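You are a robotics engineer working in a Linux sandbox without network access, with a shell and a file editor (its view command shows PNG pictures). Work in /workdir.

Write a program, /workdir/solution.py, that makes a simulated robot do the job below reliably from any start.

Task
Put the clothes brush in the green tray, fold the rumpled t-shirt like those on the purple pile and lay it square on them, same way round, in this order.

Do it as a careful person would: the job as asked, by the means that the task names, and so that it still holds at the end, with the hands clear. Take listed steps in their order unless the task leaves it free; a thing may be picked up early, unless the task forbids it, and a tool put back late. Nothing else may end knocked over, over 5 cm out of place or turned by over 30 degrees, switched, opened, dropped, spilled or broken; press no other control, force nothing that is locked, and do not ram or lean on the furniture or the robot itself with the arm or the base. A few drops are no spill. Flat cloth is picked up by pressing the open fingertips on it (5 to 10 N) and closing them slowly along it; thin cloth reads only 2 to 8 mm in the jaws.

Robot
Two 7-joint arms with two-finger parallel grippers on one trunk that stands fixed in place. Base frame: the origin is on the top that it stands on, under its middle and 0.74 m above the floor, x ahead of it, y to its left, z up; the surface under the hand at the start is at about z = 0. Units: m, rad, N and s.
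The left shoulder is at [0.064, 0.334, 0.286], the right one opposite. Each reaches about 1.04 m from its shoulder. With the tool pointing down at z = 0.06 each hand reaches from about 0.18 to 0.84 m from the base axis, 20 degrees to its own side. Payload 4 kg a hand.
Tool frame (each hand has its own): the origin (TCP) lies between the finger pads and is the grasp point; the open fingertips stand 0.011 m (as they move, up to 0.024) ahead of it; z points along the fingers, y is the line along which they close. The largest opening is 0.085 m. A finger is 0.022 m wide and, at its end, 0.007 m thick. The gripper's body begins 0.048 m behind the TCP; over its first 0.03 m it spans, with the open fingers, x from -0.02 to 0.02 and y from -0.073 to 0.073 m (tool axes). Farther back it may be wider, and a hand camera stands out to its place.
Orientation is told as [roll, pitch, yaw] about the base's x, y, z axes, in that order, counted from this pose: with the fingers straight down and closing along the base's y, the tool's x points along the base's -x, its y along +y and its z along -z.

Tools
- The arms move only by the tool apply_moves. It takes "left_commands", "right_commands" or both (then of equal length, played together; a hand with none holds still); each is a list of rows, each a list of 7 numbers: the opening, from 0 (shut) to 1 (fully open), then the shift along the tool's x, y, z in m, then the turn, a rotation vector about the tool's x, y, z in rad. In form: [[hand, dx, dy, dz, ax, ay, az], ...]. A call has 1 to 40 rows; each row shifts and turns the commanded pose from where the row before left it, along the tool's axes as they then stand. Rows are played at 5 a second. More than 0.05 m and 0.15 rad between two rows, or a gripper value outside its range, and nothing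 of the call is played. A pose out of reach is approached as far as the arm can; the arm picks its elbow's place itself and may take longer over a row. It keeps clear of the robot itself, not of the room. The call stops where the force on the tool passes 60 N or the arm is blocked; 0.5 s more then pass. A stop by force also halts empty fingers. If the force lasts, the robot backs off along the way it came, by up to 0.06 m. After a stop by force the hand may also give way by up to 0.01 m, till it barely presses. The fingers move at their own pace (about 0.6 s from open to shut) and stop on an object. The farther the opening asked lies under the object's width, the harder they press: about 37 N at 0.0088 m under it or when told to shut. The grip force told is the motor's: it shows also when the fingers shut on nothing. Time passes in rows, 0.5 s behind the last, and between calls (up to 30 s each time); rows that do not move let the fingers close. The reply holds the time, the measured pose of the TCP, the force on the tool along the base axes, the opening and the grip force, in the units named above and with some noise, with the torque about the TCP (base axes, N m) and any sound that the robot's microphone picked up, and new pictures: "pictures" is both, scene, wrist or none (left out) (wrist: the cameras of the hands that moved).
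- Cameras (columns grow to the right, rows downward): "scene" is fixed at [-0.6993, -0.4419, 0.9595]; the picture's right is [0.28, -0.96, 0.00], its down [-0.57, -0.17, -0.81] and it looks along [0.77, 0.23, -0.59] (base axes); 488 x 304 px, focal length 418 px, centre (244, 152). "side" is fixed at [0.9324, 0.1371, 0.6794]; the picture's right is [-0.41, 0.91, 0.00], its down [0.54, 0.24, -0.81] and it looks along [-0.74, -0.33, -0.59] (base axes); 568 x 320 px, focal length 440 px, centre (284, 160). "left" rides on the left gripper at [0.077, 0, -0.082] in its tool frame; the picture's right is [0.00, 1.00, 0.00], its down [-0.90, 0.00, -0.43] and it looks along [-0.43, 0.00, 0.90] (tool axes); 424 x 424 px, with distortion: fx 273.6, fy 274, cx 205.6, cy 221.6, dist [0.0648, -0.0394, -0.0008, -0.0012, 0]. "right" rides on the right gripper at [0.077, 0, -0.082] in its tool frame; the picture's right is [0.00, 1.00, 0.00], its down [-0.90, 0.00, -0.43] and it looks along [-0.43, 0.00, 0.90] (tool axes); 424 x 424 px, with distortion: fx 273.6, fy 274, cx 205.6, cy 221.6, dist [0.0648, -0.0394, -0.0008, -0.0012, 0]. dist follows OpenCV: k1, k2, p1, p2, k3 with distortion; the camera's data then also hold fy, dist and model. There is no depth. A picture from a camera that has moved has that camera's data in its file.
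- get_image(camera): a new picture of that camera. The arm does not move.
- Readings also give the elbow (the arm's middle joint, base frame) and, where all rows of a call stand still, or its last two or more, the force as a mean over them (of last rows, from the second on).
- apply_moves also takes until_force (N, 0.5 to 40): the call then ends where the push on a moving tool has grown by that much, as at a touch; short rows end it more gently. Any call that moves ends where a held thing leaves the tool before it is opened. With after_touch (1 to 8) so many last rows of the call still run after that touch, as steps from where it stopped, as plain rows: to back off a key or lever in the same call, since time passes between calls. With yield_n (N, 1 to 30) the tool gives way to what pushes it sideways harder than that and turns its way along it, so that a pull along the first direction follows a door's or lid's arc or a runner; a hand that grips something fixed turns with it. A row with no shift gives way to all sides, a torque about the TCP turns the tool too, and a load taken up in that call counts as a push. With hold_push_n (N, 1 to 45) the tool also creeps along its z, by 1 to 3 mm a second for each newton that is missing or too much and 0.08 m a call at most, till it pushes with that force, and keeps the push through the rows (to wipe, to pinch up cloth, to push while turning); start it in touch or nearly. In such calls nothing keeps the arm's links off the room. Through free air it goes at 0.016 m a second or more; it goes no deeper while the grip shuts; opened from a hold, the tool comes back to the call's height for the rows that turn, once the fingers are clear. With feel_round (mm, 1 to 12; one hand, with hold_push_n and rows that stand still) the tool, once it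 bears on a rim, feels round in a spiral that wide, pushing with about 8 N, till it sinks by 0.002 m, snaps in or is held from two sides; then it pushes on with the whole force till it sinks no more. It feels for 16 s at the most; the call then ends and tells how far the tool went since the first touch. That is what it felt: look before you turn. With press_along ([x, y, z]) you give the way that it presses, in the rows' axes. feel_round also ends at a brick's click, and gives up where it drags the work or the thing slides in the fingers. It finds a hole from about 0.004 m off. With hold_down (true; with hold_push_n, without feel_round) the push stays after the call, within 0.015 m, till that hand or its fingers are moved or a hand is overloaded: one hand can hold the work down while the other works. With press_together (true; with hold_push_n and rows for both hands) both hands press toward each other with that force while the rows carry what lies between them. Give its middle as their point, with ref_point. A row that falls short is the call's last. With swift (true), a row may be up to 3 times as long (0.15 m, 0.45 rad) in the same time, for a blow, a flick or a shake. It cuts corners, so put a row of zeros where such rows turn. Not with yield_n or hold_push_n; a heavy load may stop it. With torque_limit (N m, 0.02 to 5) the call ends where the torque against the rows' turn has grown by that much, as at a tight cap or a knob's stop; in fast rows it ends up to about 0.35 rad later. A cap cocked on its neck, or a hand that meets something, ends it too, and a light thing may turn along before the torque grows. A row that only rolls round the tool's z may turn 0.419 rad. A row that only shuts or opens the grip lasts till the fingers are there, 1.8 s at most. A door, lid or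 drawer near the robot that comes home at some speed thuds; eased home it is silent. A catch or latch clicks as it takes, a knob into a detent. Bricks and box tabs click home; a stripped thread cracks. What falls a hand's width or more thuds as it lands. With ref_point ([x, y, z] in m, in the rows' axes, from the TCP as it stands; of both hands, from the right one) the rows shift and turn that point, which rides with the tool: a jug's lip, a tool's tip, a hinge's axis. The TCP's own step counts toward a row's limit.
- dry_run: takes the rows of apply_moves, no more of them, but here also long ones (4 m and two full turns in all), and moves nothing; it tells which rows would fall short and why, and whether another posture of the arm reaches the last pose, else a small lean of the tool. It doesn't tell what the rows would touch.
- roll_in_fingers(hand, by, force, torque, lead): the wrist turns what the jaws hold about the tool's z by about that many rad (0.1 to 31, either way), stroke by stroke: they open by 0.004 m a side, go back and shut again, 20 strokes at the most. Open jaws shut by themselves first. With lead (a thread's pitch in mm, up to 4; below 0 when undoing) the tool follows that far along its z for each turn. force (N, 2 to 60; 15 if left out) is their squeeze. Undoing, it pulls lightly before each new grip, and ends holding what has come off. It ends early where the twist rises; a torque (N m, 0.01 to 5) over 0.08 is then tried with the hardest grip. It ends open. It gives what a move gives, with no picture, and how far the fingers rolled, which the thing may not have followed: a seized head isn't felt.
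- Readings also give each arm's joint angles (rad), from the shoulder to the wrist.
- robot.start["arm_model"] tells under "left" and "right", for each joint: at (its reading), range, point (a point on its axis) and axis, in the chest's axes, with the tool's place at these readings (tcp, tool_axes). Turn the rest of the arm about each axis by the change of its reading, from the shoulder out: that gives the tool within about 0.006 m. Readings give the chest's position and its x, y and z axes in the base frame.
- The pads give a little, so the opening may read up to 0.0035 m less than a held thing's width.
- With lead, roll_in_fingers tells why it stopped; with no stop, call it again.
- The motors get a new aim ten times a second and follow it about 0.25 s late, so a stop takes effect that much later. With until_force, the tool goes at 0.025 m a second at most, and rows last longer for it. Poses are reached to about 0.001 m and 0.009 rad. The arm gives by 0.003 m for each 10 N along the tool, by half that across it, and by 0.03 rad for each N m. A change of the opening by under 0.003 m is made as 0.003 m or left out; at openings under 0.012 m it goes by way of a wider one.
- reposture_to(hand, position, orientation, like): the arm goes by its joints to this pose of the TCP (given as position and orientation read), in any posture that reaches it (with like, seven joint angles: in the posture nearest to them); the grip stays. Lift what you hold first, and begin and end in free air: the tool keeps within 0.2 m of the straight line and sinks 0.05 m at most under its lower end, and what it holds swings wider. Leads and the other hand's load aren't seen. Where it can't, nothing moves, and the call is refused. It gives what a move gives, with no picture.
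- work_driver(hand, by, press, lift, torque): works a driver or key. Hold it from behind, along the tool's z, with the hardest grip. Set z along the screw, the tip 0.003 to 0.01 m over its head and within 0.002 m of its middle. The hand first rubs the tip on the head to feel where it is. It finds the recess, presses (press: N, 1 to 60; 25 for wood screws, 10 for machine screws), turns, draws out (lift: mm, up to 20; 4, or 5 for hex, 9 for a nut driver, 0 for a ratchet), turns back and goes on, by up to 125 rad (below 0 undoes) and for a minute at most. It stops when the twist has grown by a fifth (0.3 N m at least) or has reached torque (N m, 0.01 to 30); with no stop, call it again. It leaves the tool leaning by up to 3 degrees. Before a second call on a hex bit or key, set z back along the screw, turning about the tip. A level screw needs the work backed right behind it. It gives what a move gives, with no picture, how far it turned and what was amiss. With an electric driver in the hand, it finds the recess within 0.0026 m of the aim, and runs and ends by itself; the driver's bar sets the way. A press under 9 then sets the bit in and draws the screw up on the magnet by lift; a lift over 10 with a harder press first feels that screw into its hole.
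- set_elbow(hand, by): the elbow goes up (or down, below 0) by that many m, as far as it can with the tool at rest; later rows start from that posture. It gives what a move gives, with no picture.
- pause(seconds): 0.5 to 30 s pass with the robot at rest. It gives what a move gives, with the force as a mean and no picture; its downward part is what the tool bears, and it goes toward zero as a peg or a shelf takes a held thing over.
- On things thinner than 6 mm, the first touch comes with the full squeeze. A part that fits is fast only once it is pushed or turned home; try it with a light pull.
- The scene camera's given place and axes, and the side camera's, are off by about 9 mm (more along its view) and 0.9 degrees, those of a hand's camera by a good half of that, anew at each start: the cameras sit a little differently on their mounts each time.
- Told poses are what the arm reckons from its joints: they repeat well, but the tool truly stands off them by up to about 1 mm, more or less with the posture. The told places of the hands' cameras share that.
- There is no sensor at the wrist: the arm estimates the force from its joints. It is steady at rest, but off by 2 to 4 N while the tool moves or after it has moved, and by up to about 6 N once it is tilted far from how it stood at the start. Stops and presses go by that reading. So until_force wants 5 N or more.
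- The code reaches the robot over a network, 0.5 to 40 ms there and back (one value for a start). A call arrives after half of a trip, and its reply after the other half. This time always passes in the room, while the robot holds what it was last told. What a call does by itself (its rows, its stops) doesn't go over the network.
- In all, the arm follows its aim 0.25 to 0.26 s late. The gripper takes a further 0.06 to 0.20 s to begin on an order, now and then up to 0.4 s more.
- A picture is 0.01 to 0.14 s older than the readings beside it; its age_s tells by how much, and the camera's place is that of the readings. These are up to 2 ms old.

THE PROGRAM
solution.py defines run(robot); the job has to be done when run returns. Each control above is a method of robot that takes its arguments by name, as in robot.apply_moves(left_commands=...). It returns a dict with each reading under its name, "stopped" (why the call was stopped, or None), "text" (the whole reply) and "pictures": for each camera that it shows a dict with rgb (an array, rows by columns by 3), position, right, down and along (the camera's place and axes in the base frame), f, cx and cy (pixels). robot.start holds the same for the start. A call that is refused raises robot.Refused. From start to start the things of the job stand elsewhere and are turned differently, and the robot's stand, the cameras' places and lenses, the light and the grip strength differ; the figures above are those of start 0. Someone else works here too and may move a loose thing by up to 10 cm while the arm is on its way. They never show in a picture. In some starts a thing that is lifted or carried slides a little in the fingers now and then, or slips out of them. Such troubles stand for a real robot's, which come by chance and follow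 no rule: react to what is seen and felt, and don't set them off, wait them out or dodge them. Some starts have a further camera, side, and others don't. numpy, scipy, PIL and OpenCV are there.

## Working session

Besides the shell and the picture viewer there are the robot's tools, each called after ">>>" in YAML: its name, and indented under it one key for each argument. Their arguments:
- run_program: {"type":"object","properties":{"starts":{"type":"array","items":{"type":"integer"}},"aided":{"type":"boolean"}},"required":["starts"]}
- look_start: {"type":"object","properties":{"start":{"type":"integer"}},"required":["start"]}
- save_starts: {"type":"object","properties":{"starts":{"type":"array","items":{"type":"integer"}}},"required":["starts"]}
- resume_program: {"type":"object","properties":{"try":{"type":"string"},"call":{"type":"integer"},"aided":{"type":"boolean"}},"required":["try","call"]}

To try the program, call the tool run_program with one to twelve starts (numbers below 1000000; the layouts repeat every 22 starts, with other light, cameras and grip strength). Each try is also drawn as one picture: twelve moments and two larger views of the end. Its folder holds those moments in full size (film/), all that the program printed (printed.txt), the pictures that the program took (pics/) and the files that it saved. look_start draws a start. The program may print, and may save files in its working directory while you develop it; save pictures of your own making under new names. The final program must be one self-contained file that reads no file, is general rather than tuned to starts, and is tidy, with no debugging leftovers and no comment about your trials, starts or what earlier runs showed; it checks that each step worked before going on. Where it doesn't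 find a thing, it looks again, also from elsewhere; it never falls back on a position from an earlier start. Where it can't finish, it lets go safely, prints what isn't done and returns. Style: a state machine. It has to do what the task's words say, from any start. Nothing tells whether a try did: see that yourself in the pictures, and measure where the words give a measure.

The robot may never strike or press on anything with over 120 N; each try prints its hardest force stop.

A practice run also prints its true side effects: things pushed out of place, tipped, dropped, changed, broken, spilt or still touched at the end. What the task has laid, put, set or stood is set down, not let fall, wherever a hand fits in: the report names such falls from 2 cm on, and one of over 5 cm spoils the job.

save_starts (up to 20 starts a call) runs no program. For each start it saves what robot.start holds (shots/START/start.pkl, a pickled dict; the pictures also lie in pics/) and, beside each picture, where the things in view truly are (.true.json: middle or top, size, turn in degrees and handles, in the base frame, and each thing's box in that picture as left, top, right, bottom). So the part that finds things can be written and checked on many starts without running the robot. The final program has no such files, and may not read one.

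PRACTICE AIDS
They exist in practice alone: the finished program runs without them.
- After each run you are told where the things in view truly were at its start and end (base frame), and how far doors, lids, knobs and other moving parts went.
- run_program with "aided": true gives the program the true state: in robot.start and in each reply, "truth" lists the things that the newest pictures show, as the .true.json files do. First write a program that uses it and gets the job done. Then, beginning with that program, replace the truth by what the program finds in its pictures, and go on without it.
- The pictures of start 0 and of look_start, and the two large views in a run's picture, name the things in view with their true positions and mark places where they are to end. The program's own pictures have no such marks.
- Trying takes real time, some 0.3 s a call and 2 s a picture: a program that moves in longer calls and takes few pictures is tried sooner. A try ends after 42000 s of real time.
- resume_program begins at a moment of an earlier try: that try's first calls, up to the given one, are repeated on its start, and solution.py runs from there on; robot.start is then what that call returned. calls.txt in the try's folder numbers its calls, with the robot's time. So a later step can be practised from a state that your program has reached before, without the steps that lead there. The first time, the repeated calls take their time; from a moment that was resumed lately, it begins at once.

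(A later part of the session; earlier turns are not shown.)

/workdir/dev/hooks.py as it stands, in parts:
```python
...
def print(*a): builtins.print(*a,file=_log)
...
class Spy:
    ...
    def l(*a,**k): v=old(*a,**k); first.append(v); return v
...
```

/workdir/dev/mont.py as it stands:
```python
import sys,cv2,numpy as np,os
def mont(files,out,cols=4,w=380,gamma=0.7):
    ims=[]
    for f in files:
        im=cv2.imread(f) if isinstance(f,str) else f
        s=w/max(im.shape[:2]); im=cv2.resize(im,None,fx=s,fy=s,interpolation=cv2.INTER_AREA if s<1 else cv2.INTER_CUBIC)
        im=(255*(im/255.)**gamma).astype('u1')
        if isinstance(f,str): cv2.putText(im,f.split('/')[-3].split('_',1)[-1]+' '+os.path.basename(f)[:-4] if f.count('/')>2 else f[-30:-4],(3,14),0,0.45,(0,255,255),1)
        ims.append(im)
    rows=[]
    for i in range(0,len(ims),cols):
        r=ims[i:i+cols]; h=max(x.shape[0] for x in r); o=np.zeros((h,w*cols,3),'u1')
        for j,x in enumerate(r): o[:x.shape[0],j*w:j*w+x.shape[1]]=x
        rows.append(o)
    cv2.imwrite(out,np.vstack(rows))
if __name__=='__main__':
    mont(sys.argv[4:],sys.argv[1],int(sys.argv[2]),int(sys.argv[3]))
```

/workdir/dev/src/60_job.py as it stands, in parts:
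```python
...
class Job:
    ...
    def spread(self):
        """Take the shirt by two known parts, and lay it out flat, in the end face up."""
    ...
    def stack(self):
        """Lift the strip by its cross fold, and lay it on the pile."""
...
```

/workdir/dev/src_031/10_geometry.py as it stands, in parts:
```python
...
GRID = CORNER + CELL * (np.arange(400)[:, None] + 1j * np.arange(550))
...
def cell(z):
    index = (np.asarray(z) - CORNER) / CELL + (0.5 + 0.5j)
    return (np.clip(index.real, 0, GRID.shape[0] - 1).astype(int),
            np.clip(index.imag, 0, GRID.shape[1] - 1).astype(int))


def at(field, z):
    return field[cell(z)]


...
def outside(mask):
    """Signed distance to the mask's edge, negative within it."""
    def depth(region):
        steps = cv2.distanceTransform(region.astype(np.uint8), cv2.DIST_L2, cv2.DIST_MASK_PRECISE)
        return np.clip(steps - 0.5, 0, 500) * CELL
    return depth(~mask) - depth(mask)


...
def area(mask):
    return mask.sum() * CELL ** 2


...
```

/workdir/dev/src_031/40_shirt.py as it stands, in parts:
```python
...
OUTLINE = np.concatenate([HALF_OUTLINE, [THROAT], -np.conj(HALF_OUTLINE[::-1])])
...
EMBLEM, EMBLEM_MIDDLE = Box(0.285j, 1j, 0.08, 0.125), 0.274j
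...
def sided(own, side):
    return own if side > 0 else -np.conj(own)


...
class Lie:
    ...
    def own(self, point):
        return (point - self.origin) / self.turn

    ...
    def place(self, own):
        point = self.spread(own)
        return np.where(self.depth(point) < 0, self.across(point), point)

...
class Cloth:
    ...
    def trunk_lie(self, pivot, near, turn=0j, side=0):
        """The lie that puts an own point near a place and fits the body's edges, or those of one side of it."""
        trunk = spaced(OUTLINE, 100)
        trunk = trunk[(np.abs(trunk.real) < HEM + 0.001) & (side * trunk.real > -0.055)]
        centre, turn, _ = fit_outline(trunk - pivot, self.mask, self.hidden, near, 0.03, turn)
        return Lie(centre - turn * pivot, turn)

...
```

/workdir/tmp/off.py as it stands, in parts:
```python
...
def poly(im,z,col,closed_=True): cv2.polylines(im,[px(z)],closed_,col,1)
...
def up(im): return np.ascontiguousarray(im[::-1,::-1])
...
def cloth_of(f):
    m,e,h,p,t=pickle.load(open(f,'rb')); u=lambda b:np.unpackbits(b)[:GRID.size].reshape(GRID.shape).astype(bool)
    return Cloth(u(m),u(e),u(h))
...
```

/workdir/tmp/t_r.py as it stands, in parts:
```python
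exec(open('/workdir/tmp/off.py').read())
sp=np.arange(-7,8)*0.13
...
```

View /workdir/tmp/a.png

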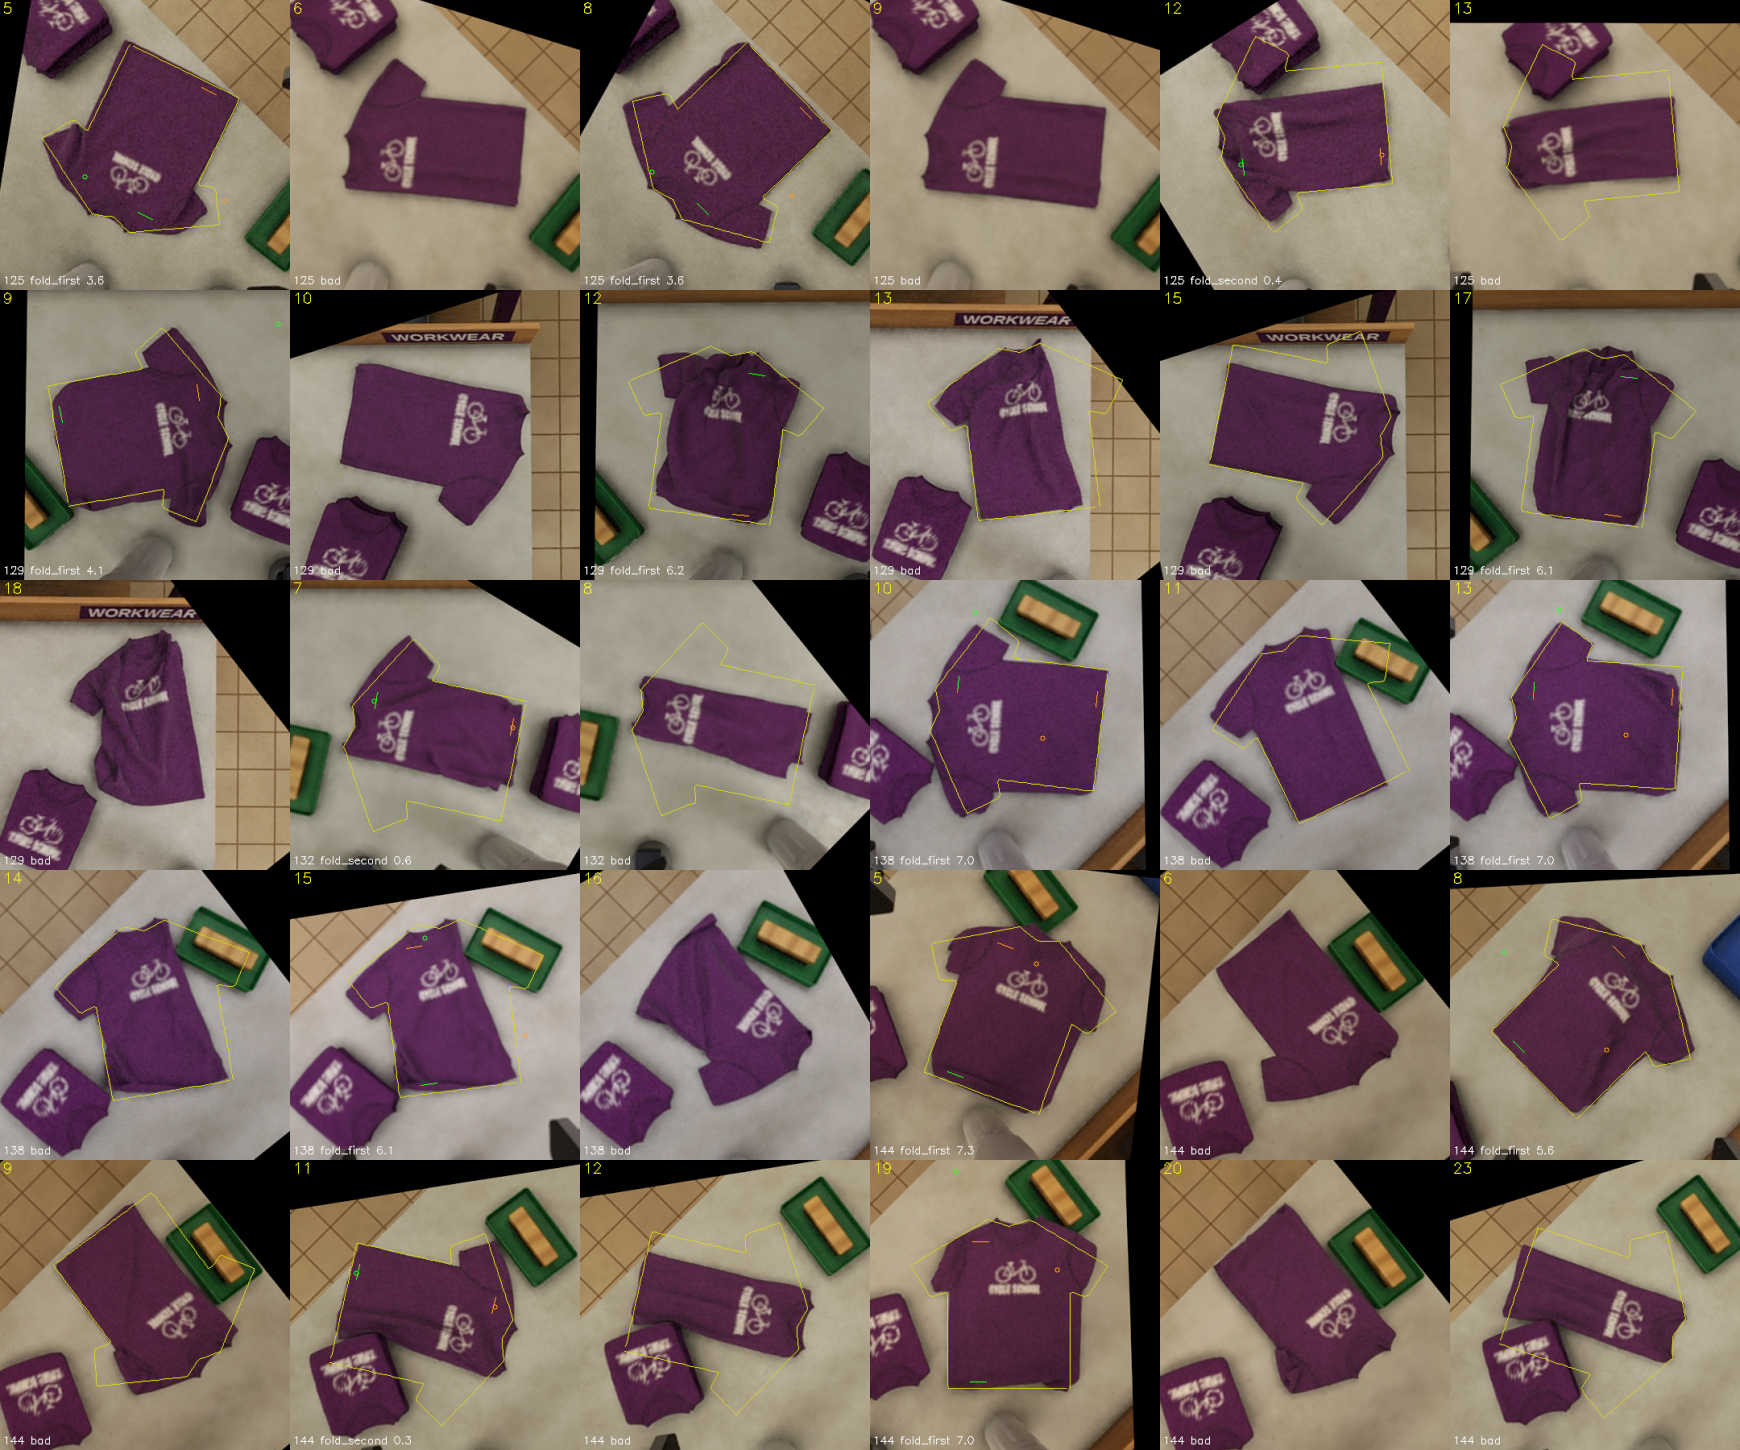

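```bash
cd /workdir && cat > tmp/t_rs.py <<'E'
exec(open('/workdir/tmp/off.py').read())
ims=[]
for a in sys.argv[1:]:
    r,s,n,side=a.split('/'); s,n,side=int(s),int(n),int(side); c=cloth_of(f'/workdir/runs/{r}_start{s}/m_{n:02d}.pkl')
    e=GRID[c.emblem].mean(); lie=c.trunk_lie(EMBLEM_MIDDLE,e,side=side)
    off, across = lie.off(GRID), side * lie.own(GRID).real
    missing = (outside(c.mask | c.hidden) > 0.004) & (off < -0.01) & (across > -0.055) & (across < 0.125); extra=c.mask & (off > 0.025) & (across > -0.055)
    print(a,'print',np.round(lie.own(e),3),'missing %.1f extra %.1f'%(area(missing)*1e4,area(extra)*1e4))
    im=np.full(GRID.shape+(3,),200,'u1'); im[c.hidden]=120; im[c.mask]=(160,100,160); im[c.emblem]=255; im[missing]=(255,0,0); im[extra]=(0,0,255); poly(im,lie.place(OUTLINE),(0,255,255))
    i,j=cell(c.middle); im=cv2.resize(up(im[max(i-80,0):i+80,j-80:j+80]),None,fx=2,fy=2,interpolation=cv2.INTER_NEAREST); cv2.putText(im,a,(3,16),0,0.6,(0,0,0),1); ims.append(im)
mont(ims,'/workdir/tmp/a.png',5,320,0.7)
E
python3 tmp/t_rs.py 031/125/6/1 031/125/6/-1 031/125/9/1 031/129/10/1 031/129/10/-1 031/144/6/1 031/144/6/-1 031/144/20/1 031/144/20/-1 030/120/7/1
```

```text
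031/125/6/1 print (-0.012+0.295j) missing 0.0 extra 2.9
031/125/6/-1 print (-0.07+0.296j) missing 0.0 extra 12.5
031/125/9/1 print (-0.015+0.29j) missing 0.0 extra 4.2
031/129/10/1 print (-0.021+0.287j) missing 0.0 extra 7.5
031/129/10/-1 print (-0.061+0.288j) missing 0.0 extra 12.5
031/144/6/1 print (-0.018+0.28j) missing 0.0 extra 3.7
031/144/6/-1 print (-0.065+0.283j) missing 0.0 extra 13.3
031/144/20/1 print (-0.006+0.28j) missing 0.0 extra 3.5
031/144/20/-1 print (-0.066+0.281j) missing 0.0 extra 14.1
030/120/7/1 print (-0.015+0.267j) missing 0.0 extra 5.4
```

View /workdir/tmp/a.png

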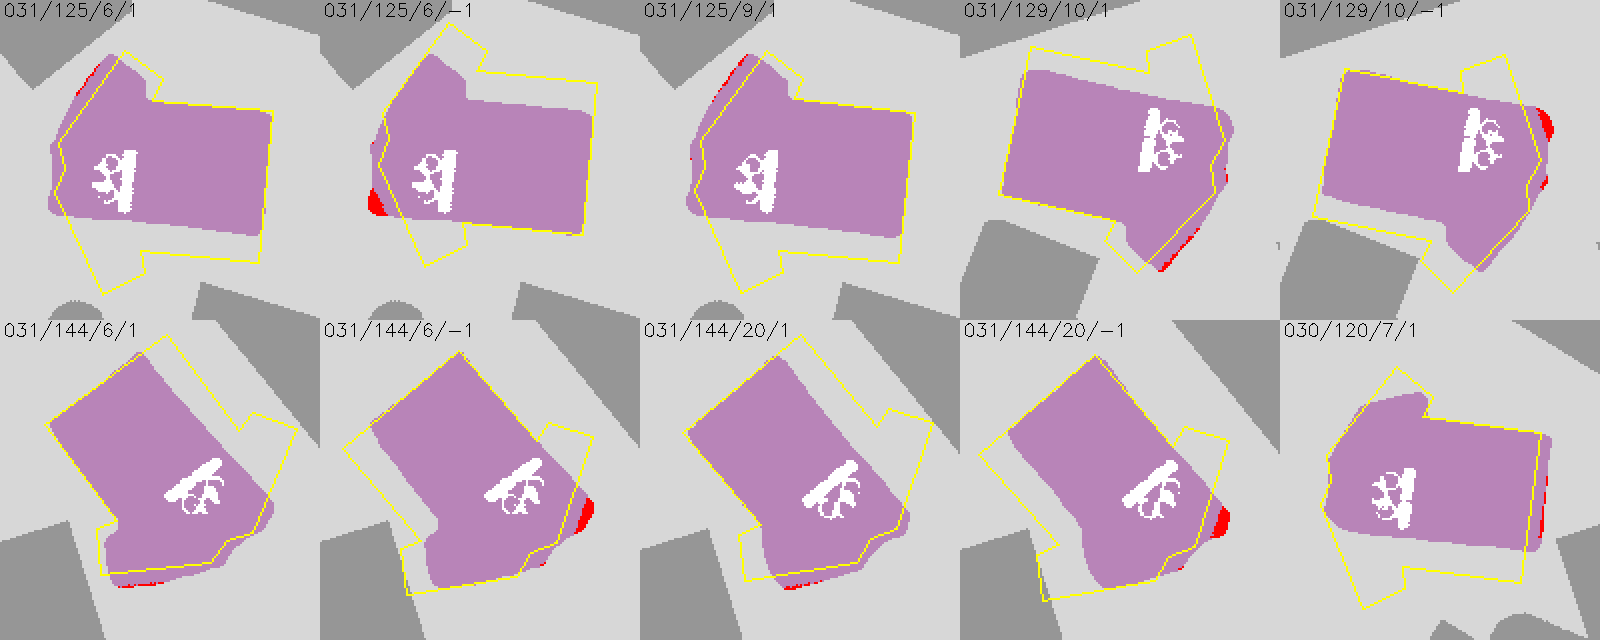

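```bash
cd /workdir && cat > tmp/t_tm.py <<'E'
exec(open('/workdir/tmp/off.py').read())
K=3; fine=(np.arange(-130,130)[None,:]+1j*np.arange(240,-20,-1)[:,None])*0.002
acc={'first':[], 'secon':[]}; pr={'first':[], 'secon':[]}
for d in sorted(glob.glob('/workdir/runs/03[01]_start*')):
    names={int(l.split()[1]):l.split()[2] for l in open(d+'/log.txt') if l.startswith('picture')}
    for n,name in names.items():
        k={'fold_first':'first','fold_second':'secon','bad':'secon'}.get(name)
        if not k or not glob.glob(d+'/m_%02d.pkl'%n): continue
        c=cloth_of(d+'/m_%02d.pkl'%n)
        if area(c.emblem)<8e-4: continue
        e=GRID[c.emblem].mean()
        for side in(1,-1):
            lie=c.trunk_lie(EMBLEM_MIDDLE,e,side=side)
            if abs(lie.own(e).real)>0.025: continue
            own=lie.own(c.points); y0=own.imag[(side*own.real>0)&(side*own.real<0.12)].min()-0.002
            f=fine+1j*y0; acc[k].append(at(c.mask,lie.spread(sided(f,side)))); pr[k].append(sided(lie.own(e),side)-1j*y0)
ims=[]
for k in acc:
    m=np.mean(acc[k],0); im=cv2.applyColorMap(np.uint8(m*255),cv2.COLORMAP_VIRIDIS); im=cv2.resize(im,None,fx=K,fy=K)
    q=(OUTLINE.real/0.002+130.5)*K+1j*(240.5-OUTLINE.imag/0.002)*K; cv2.polylines(im,[np.int32(np.stack([q.real,q.imag],-1))],True,(0,0,255),1); ims.append(im)
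    print(k,len(acc[k]),'print',np.round(np.mean(pr[k]),3),np.round(np.std(np.real(pr[k])),3),np.round(np.std(np.imag(pr[k])),3))
    for x in(0,.03,.052,.08,.11,.13,.15,.18,.21):
        col=m[:,int(round(x/0.002))+130]; print('  x',x,'top',*['%.3f'%fine.imag[:,0][col>t].max(initial=0) for t in(.75,.5,.25)])
cv2.imwrite('/workdir/tmp/a.png',np.hstack(ims))
E
python3 tmp/t_tm.py
```

```text
first 79 print (-0.006+0.279j) 0.009 0.009
  x 0 top 0.410 0.416 0.420
  x 0.03 top 0.414 0.422 0.426
  x 0.052 top 0.416 0.422 0.426
  x 0.08 top 0.404 0.410 0.416
  x 0.11 top 0.388 0.396 0.402
  x 0.13 top 0.378 0.388 0.394
  x 0.15 top 0.370 0.378 0.386
  x 0.18 top 0.000 0.358 0.366
  x 0.21 top 0.000 0.000 0.338
secon 40 print (-0.007+0.286j) 0.009 0.008
  x 0 top 0.414 0.422 0.428
  x 0.03 top 0.418 0.428 0.438
  x 0.052 top 0.420 0.426 0.432
  x 0.08 top 0.408 0.416 0.422
  x 0.11 top 0.396 0.404 0.412
  x 0.13 top 0.390 0.396 0.404
  x 0.15 top 0.380 0.388 0.396
  x 0.18 top 0.358 0.372 0.380
  x 0.21 top 0.324 0.350 0.358
```

View /workdir/tmp/a.png

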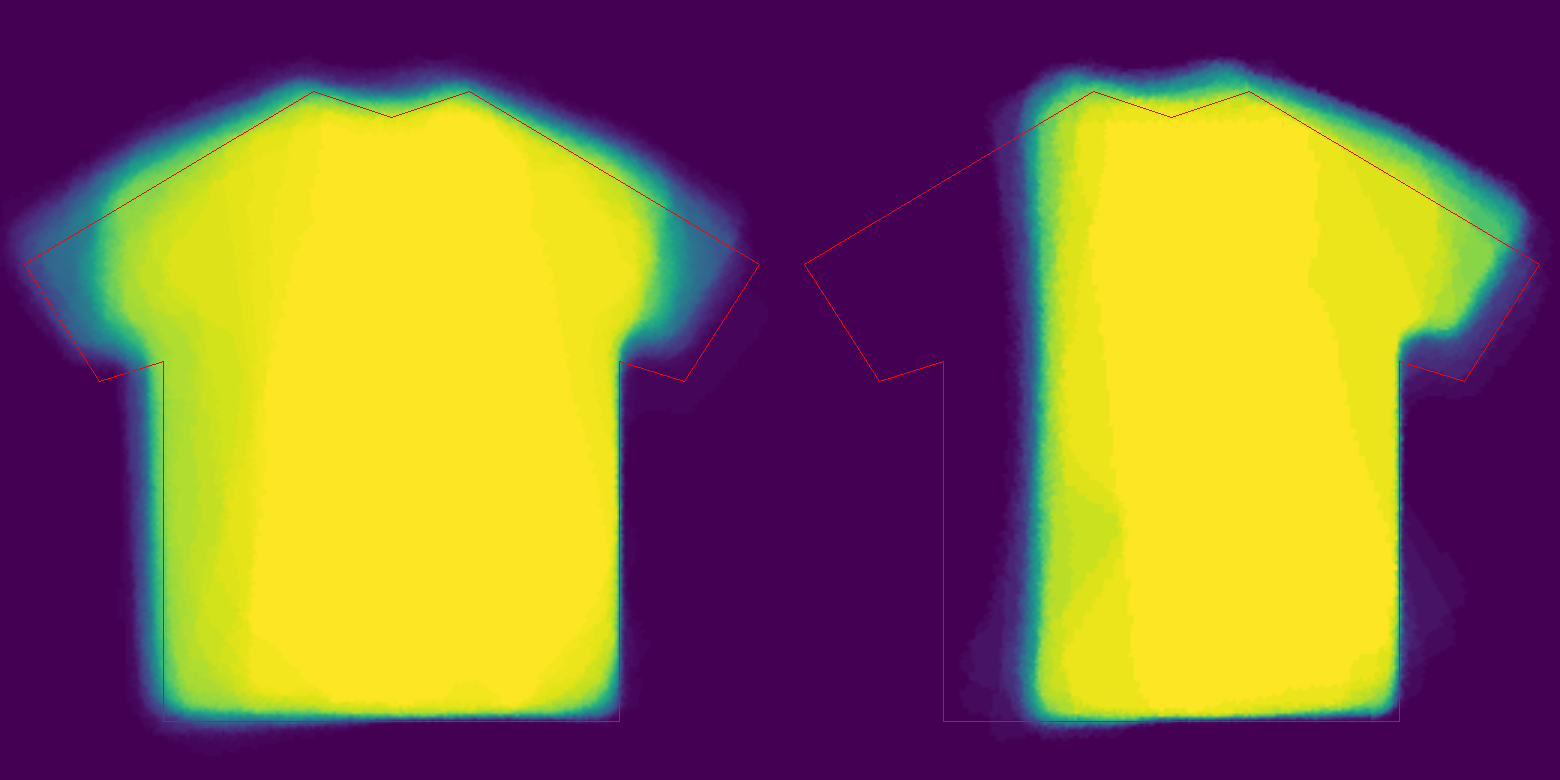

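```bash
cd /workdir && ls runs/031_start130 | head -50 | tr '\n' ' '; for s in 124 125 126 127 128 129 130 132 138; do echo $s $(grep squint runs/031_start$s/log.txt) $(grep "^  pile" runs/031_start$s/log.txt | cut -c1-28 | tr '\n' ' '); done; sed -n '/== stack/,$p' runs/031_start130/log.txt | cut -c1-220
```

```text
calls.txt d_01.png d_02.png d_03.png d_04.png d_05.png d_06.png d_07.png d_08.png f_08_after.png film film.png log.txt m_01.pkl m_02.pkl m_03.pkl m_04.pkl m_05.pkl m_06.pkl m_07.pkl m_08.pkl p_07_before.pkl p_07_before.png p_08_after.pkl p_08_after.png pics printed.txt solution.py 124 squint (11.461,-3.225) squint (3.480,-7.505) pile (0.517,0.390) 116 tra pile (0.514,0.388) 117 tra
125 squint (-2.003,-4.154) squint (13.199,6.874) pile (0.696,0.387) 129 tra pile (0.693,0.386) 128 tra
126 squint (6.231,-15.211) squint (-17.563,-0.571) pile (0.231,-0.538) 13 tra pile (0.230,-0.533) 11 tra
127 squint (-0.640,-5.475) squint (-10.076,-3.933) pile (0.561,0.413) 169 tra pile (0.568,0.410) 169 tra
128 squint (-3.759,-4.621) squint (-2.110,-0.702) pile (0.273,-0.414) -32 tr pile (0.273,-0.414) -32 tr pile (0.273,-0.413) -33 tr
129 squint (-9.610,-4.341) squint (8.295,1.259) pile (0.219,0.025) -22 tra pile (0.221,0.031) -22 tra
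130 squint (-10.855,2.148) squint (1.290,-9.975) pile (0.214,-0.493) 5 tray pile (0.217,-0.479) 3 tray
132 squint (17.141,-9.452) squint (-10.946,-7.405) pile (0.275,-0.517) -16 tr pile (0.275,-0.512) -16 tr
138 squint (-8.324,0.943) squint (1.754,-0.730) pile (0.262,-0.047) -131 t pile (0.258,-0.045) -129 t
== stack t 445.9
   t450.5 r4 repost r [0.222 -0.583 0.460] dq 0.02 
   t453.7 r3 repost l [0.492 0.265 0.432] dq 0.12 
   t456.9 r3 repost l [0.272 -0.199 0.388] dq 0.04 
   t458.2 +1.3 r1 n1 l [0.272 -0.199 0.388] F[-0 -0 1] w84.7 dq[0.0 -0.0 0.0]  
  pile (0.217,-0.479) 3 tray (0.203,0.151)
  plan left (0.495,-0.075) -> (0.131,-0.429) lean 0.52 max 0.92 end 0.92 cost 5.70
  plan right (0.410,-0.128) -> (0.134,-0.535) lean 0.13 max 0.61 end 0.42 cost 5.70
picture 8 stack 5.7
   t464.3 r5 repost l [0.535 -0.026 0.134] dq 0.02 
   t467.0 r2 repost r [0.435 -0.422 0.301] dq 0.16 
   t470.0 r3 repost r [0.397 -0.136 0.133] dq 0.02 
   t471.1 +1.1 r1 n1 l [0.535 -0.026 0.134] F[0 -1 2] w52.2 dq[-0.0 0.0 -0.0] r [0.397 -0.137 0.133] F[2 -1 0] w52.5 dq[-0.0 0.0 -0.0]  
   t472.6 +1.5 r1 n4 l [0.500 -0.072 0.054] F[-2 -1 2] w52.2 dq[-0.0 0.1 -0.1] r [0.409 -0.129 0.053] F[-0 -1 -2] w52.5 dq[-0.0 0.0 -0.0]  
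   t473.7 +1.1 r19 n3 l [0.499 -0.073 0.027] F[-3 4 8] w52.2 dq[-0.0 0.1 -0.0] r [0.410 -0.129 0.025] F[-0 -0 4] w52.5 dq[-0.0 0.0 -0.0]  
   t481.3 +7.6 r277 n5 l [0.500 -0.074 0.031] F[0 -1 8] w7.3 dq[-0.0 0.1 -0.0] r [0.410 -0.128 0.029] F[0 -1 8] w7.3 dq[-0.0 0.0 -0.0]  
   t489.6 +8.3 r286 n39 l [0.132 -0.428 0.104] F[2 2 3] w6.3 dq[0.1 -0.2 0.2] r [0.135 -0.534 0.106] F[2 0 2] w6.3 dq[0.0 -0.0 0.0]  
   t490.7 +1.1 r48 n1 l [0.131 -0.428 0.105] F[-1 0 3] w24.1 dq[0.1 -0.2 0.2] r [0.135 -0.535 0.106] F[1 0 1] w24.5 dq[0.0 -0.0 0.0]  
   t491.4 +0.7 r24 n1 l [0.131 -0.428 0.109] F[-1 1 0] w24.5 dq[0.1 -0.2 0.2] r [0.135 -0.535 0.109] F[2 1 0] w24.5 dq[0.0 -0.0 0.0]  
   t492.7 +1.3 r38 n4 l [0.196 -0.370 0.219] F[-1 0 2] w24.5 dq[0.1 -0.1 0.1] r [0.179 -0.547 0.220] F[2 1 1] w24.5 dq[-0.0 0.0 -0.0]  
== check_stack t 492.7
   t500.1 r6 repost r [0.222 -0.582 0.460] dq 0.01 
   t510.6 r8 repost l [0.272 -0.199 0.389] dq 0.09 
   t511.9 +1.3 r1 n1 l [0.272 -0.198 0.388] F[1 -1 -0] w85.1 dq[0.0 -0.0 0.0]  
  stack along -137 110 across -93 113 print (0.003,-0.002)
   t513.2 +1.3 r1 n1 l [0.272 -0.198 0.388] F[1 -2 -0] w60.5 dq[0.0 -0.0 0.0] r [0.222 -0.582 0.460] F[0 -1 2] w60.5 dq[-0.0 0.0 0.0]  
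   t516.3 r2 repost l [0.491 0.264 0.433] dq 0.18 
   t520.0 r3 repost l [0.222 0.582 0.460] dq 0.02 
Done.
```

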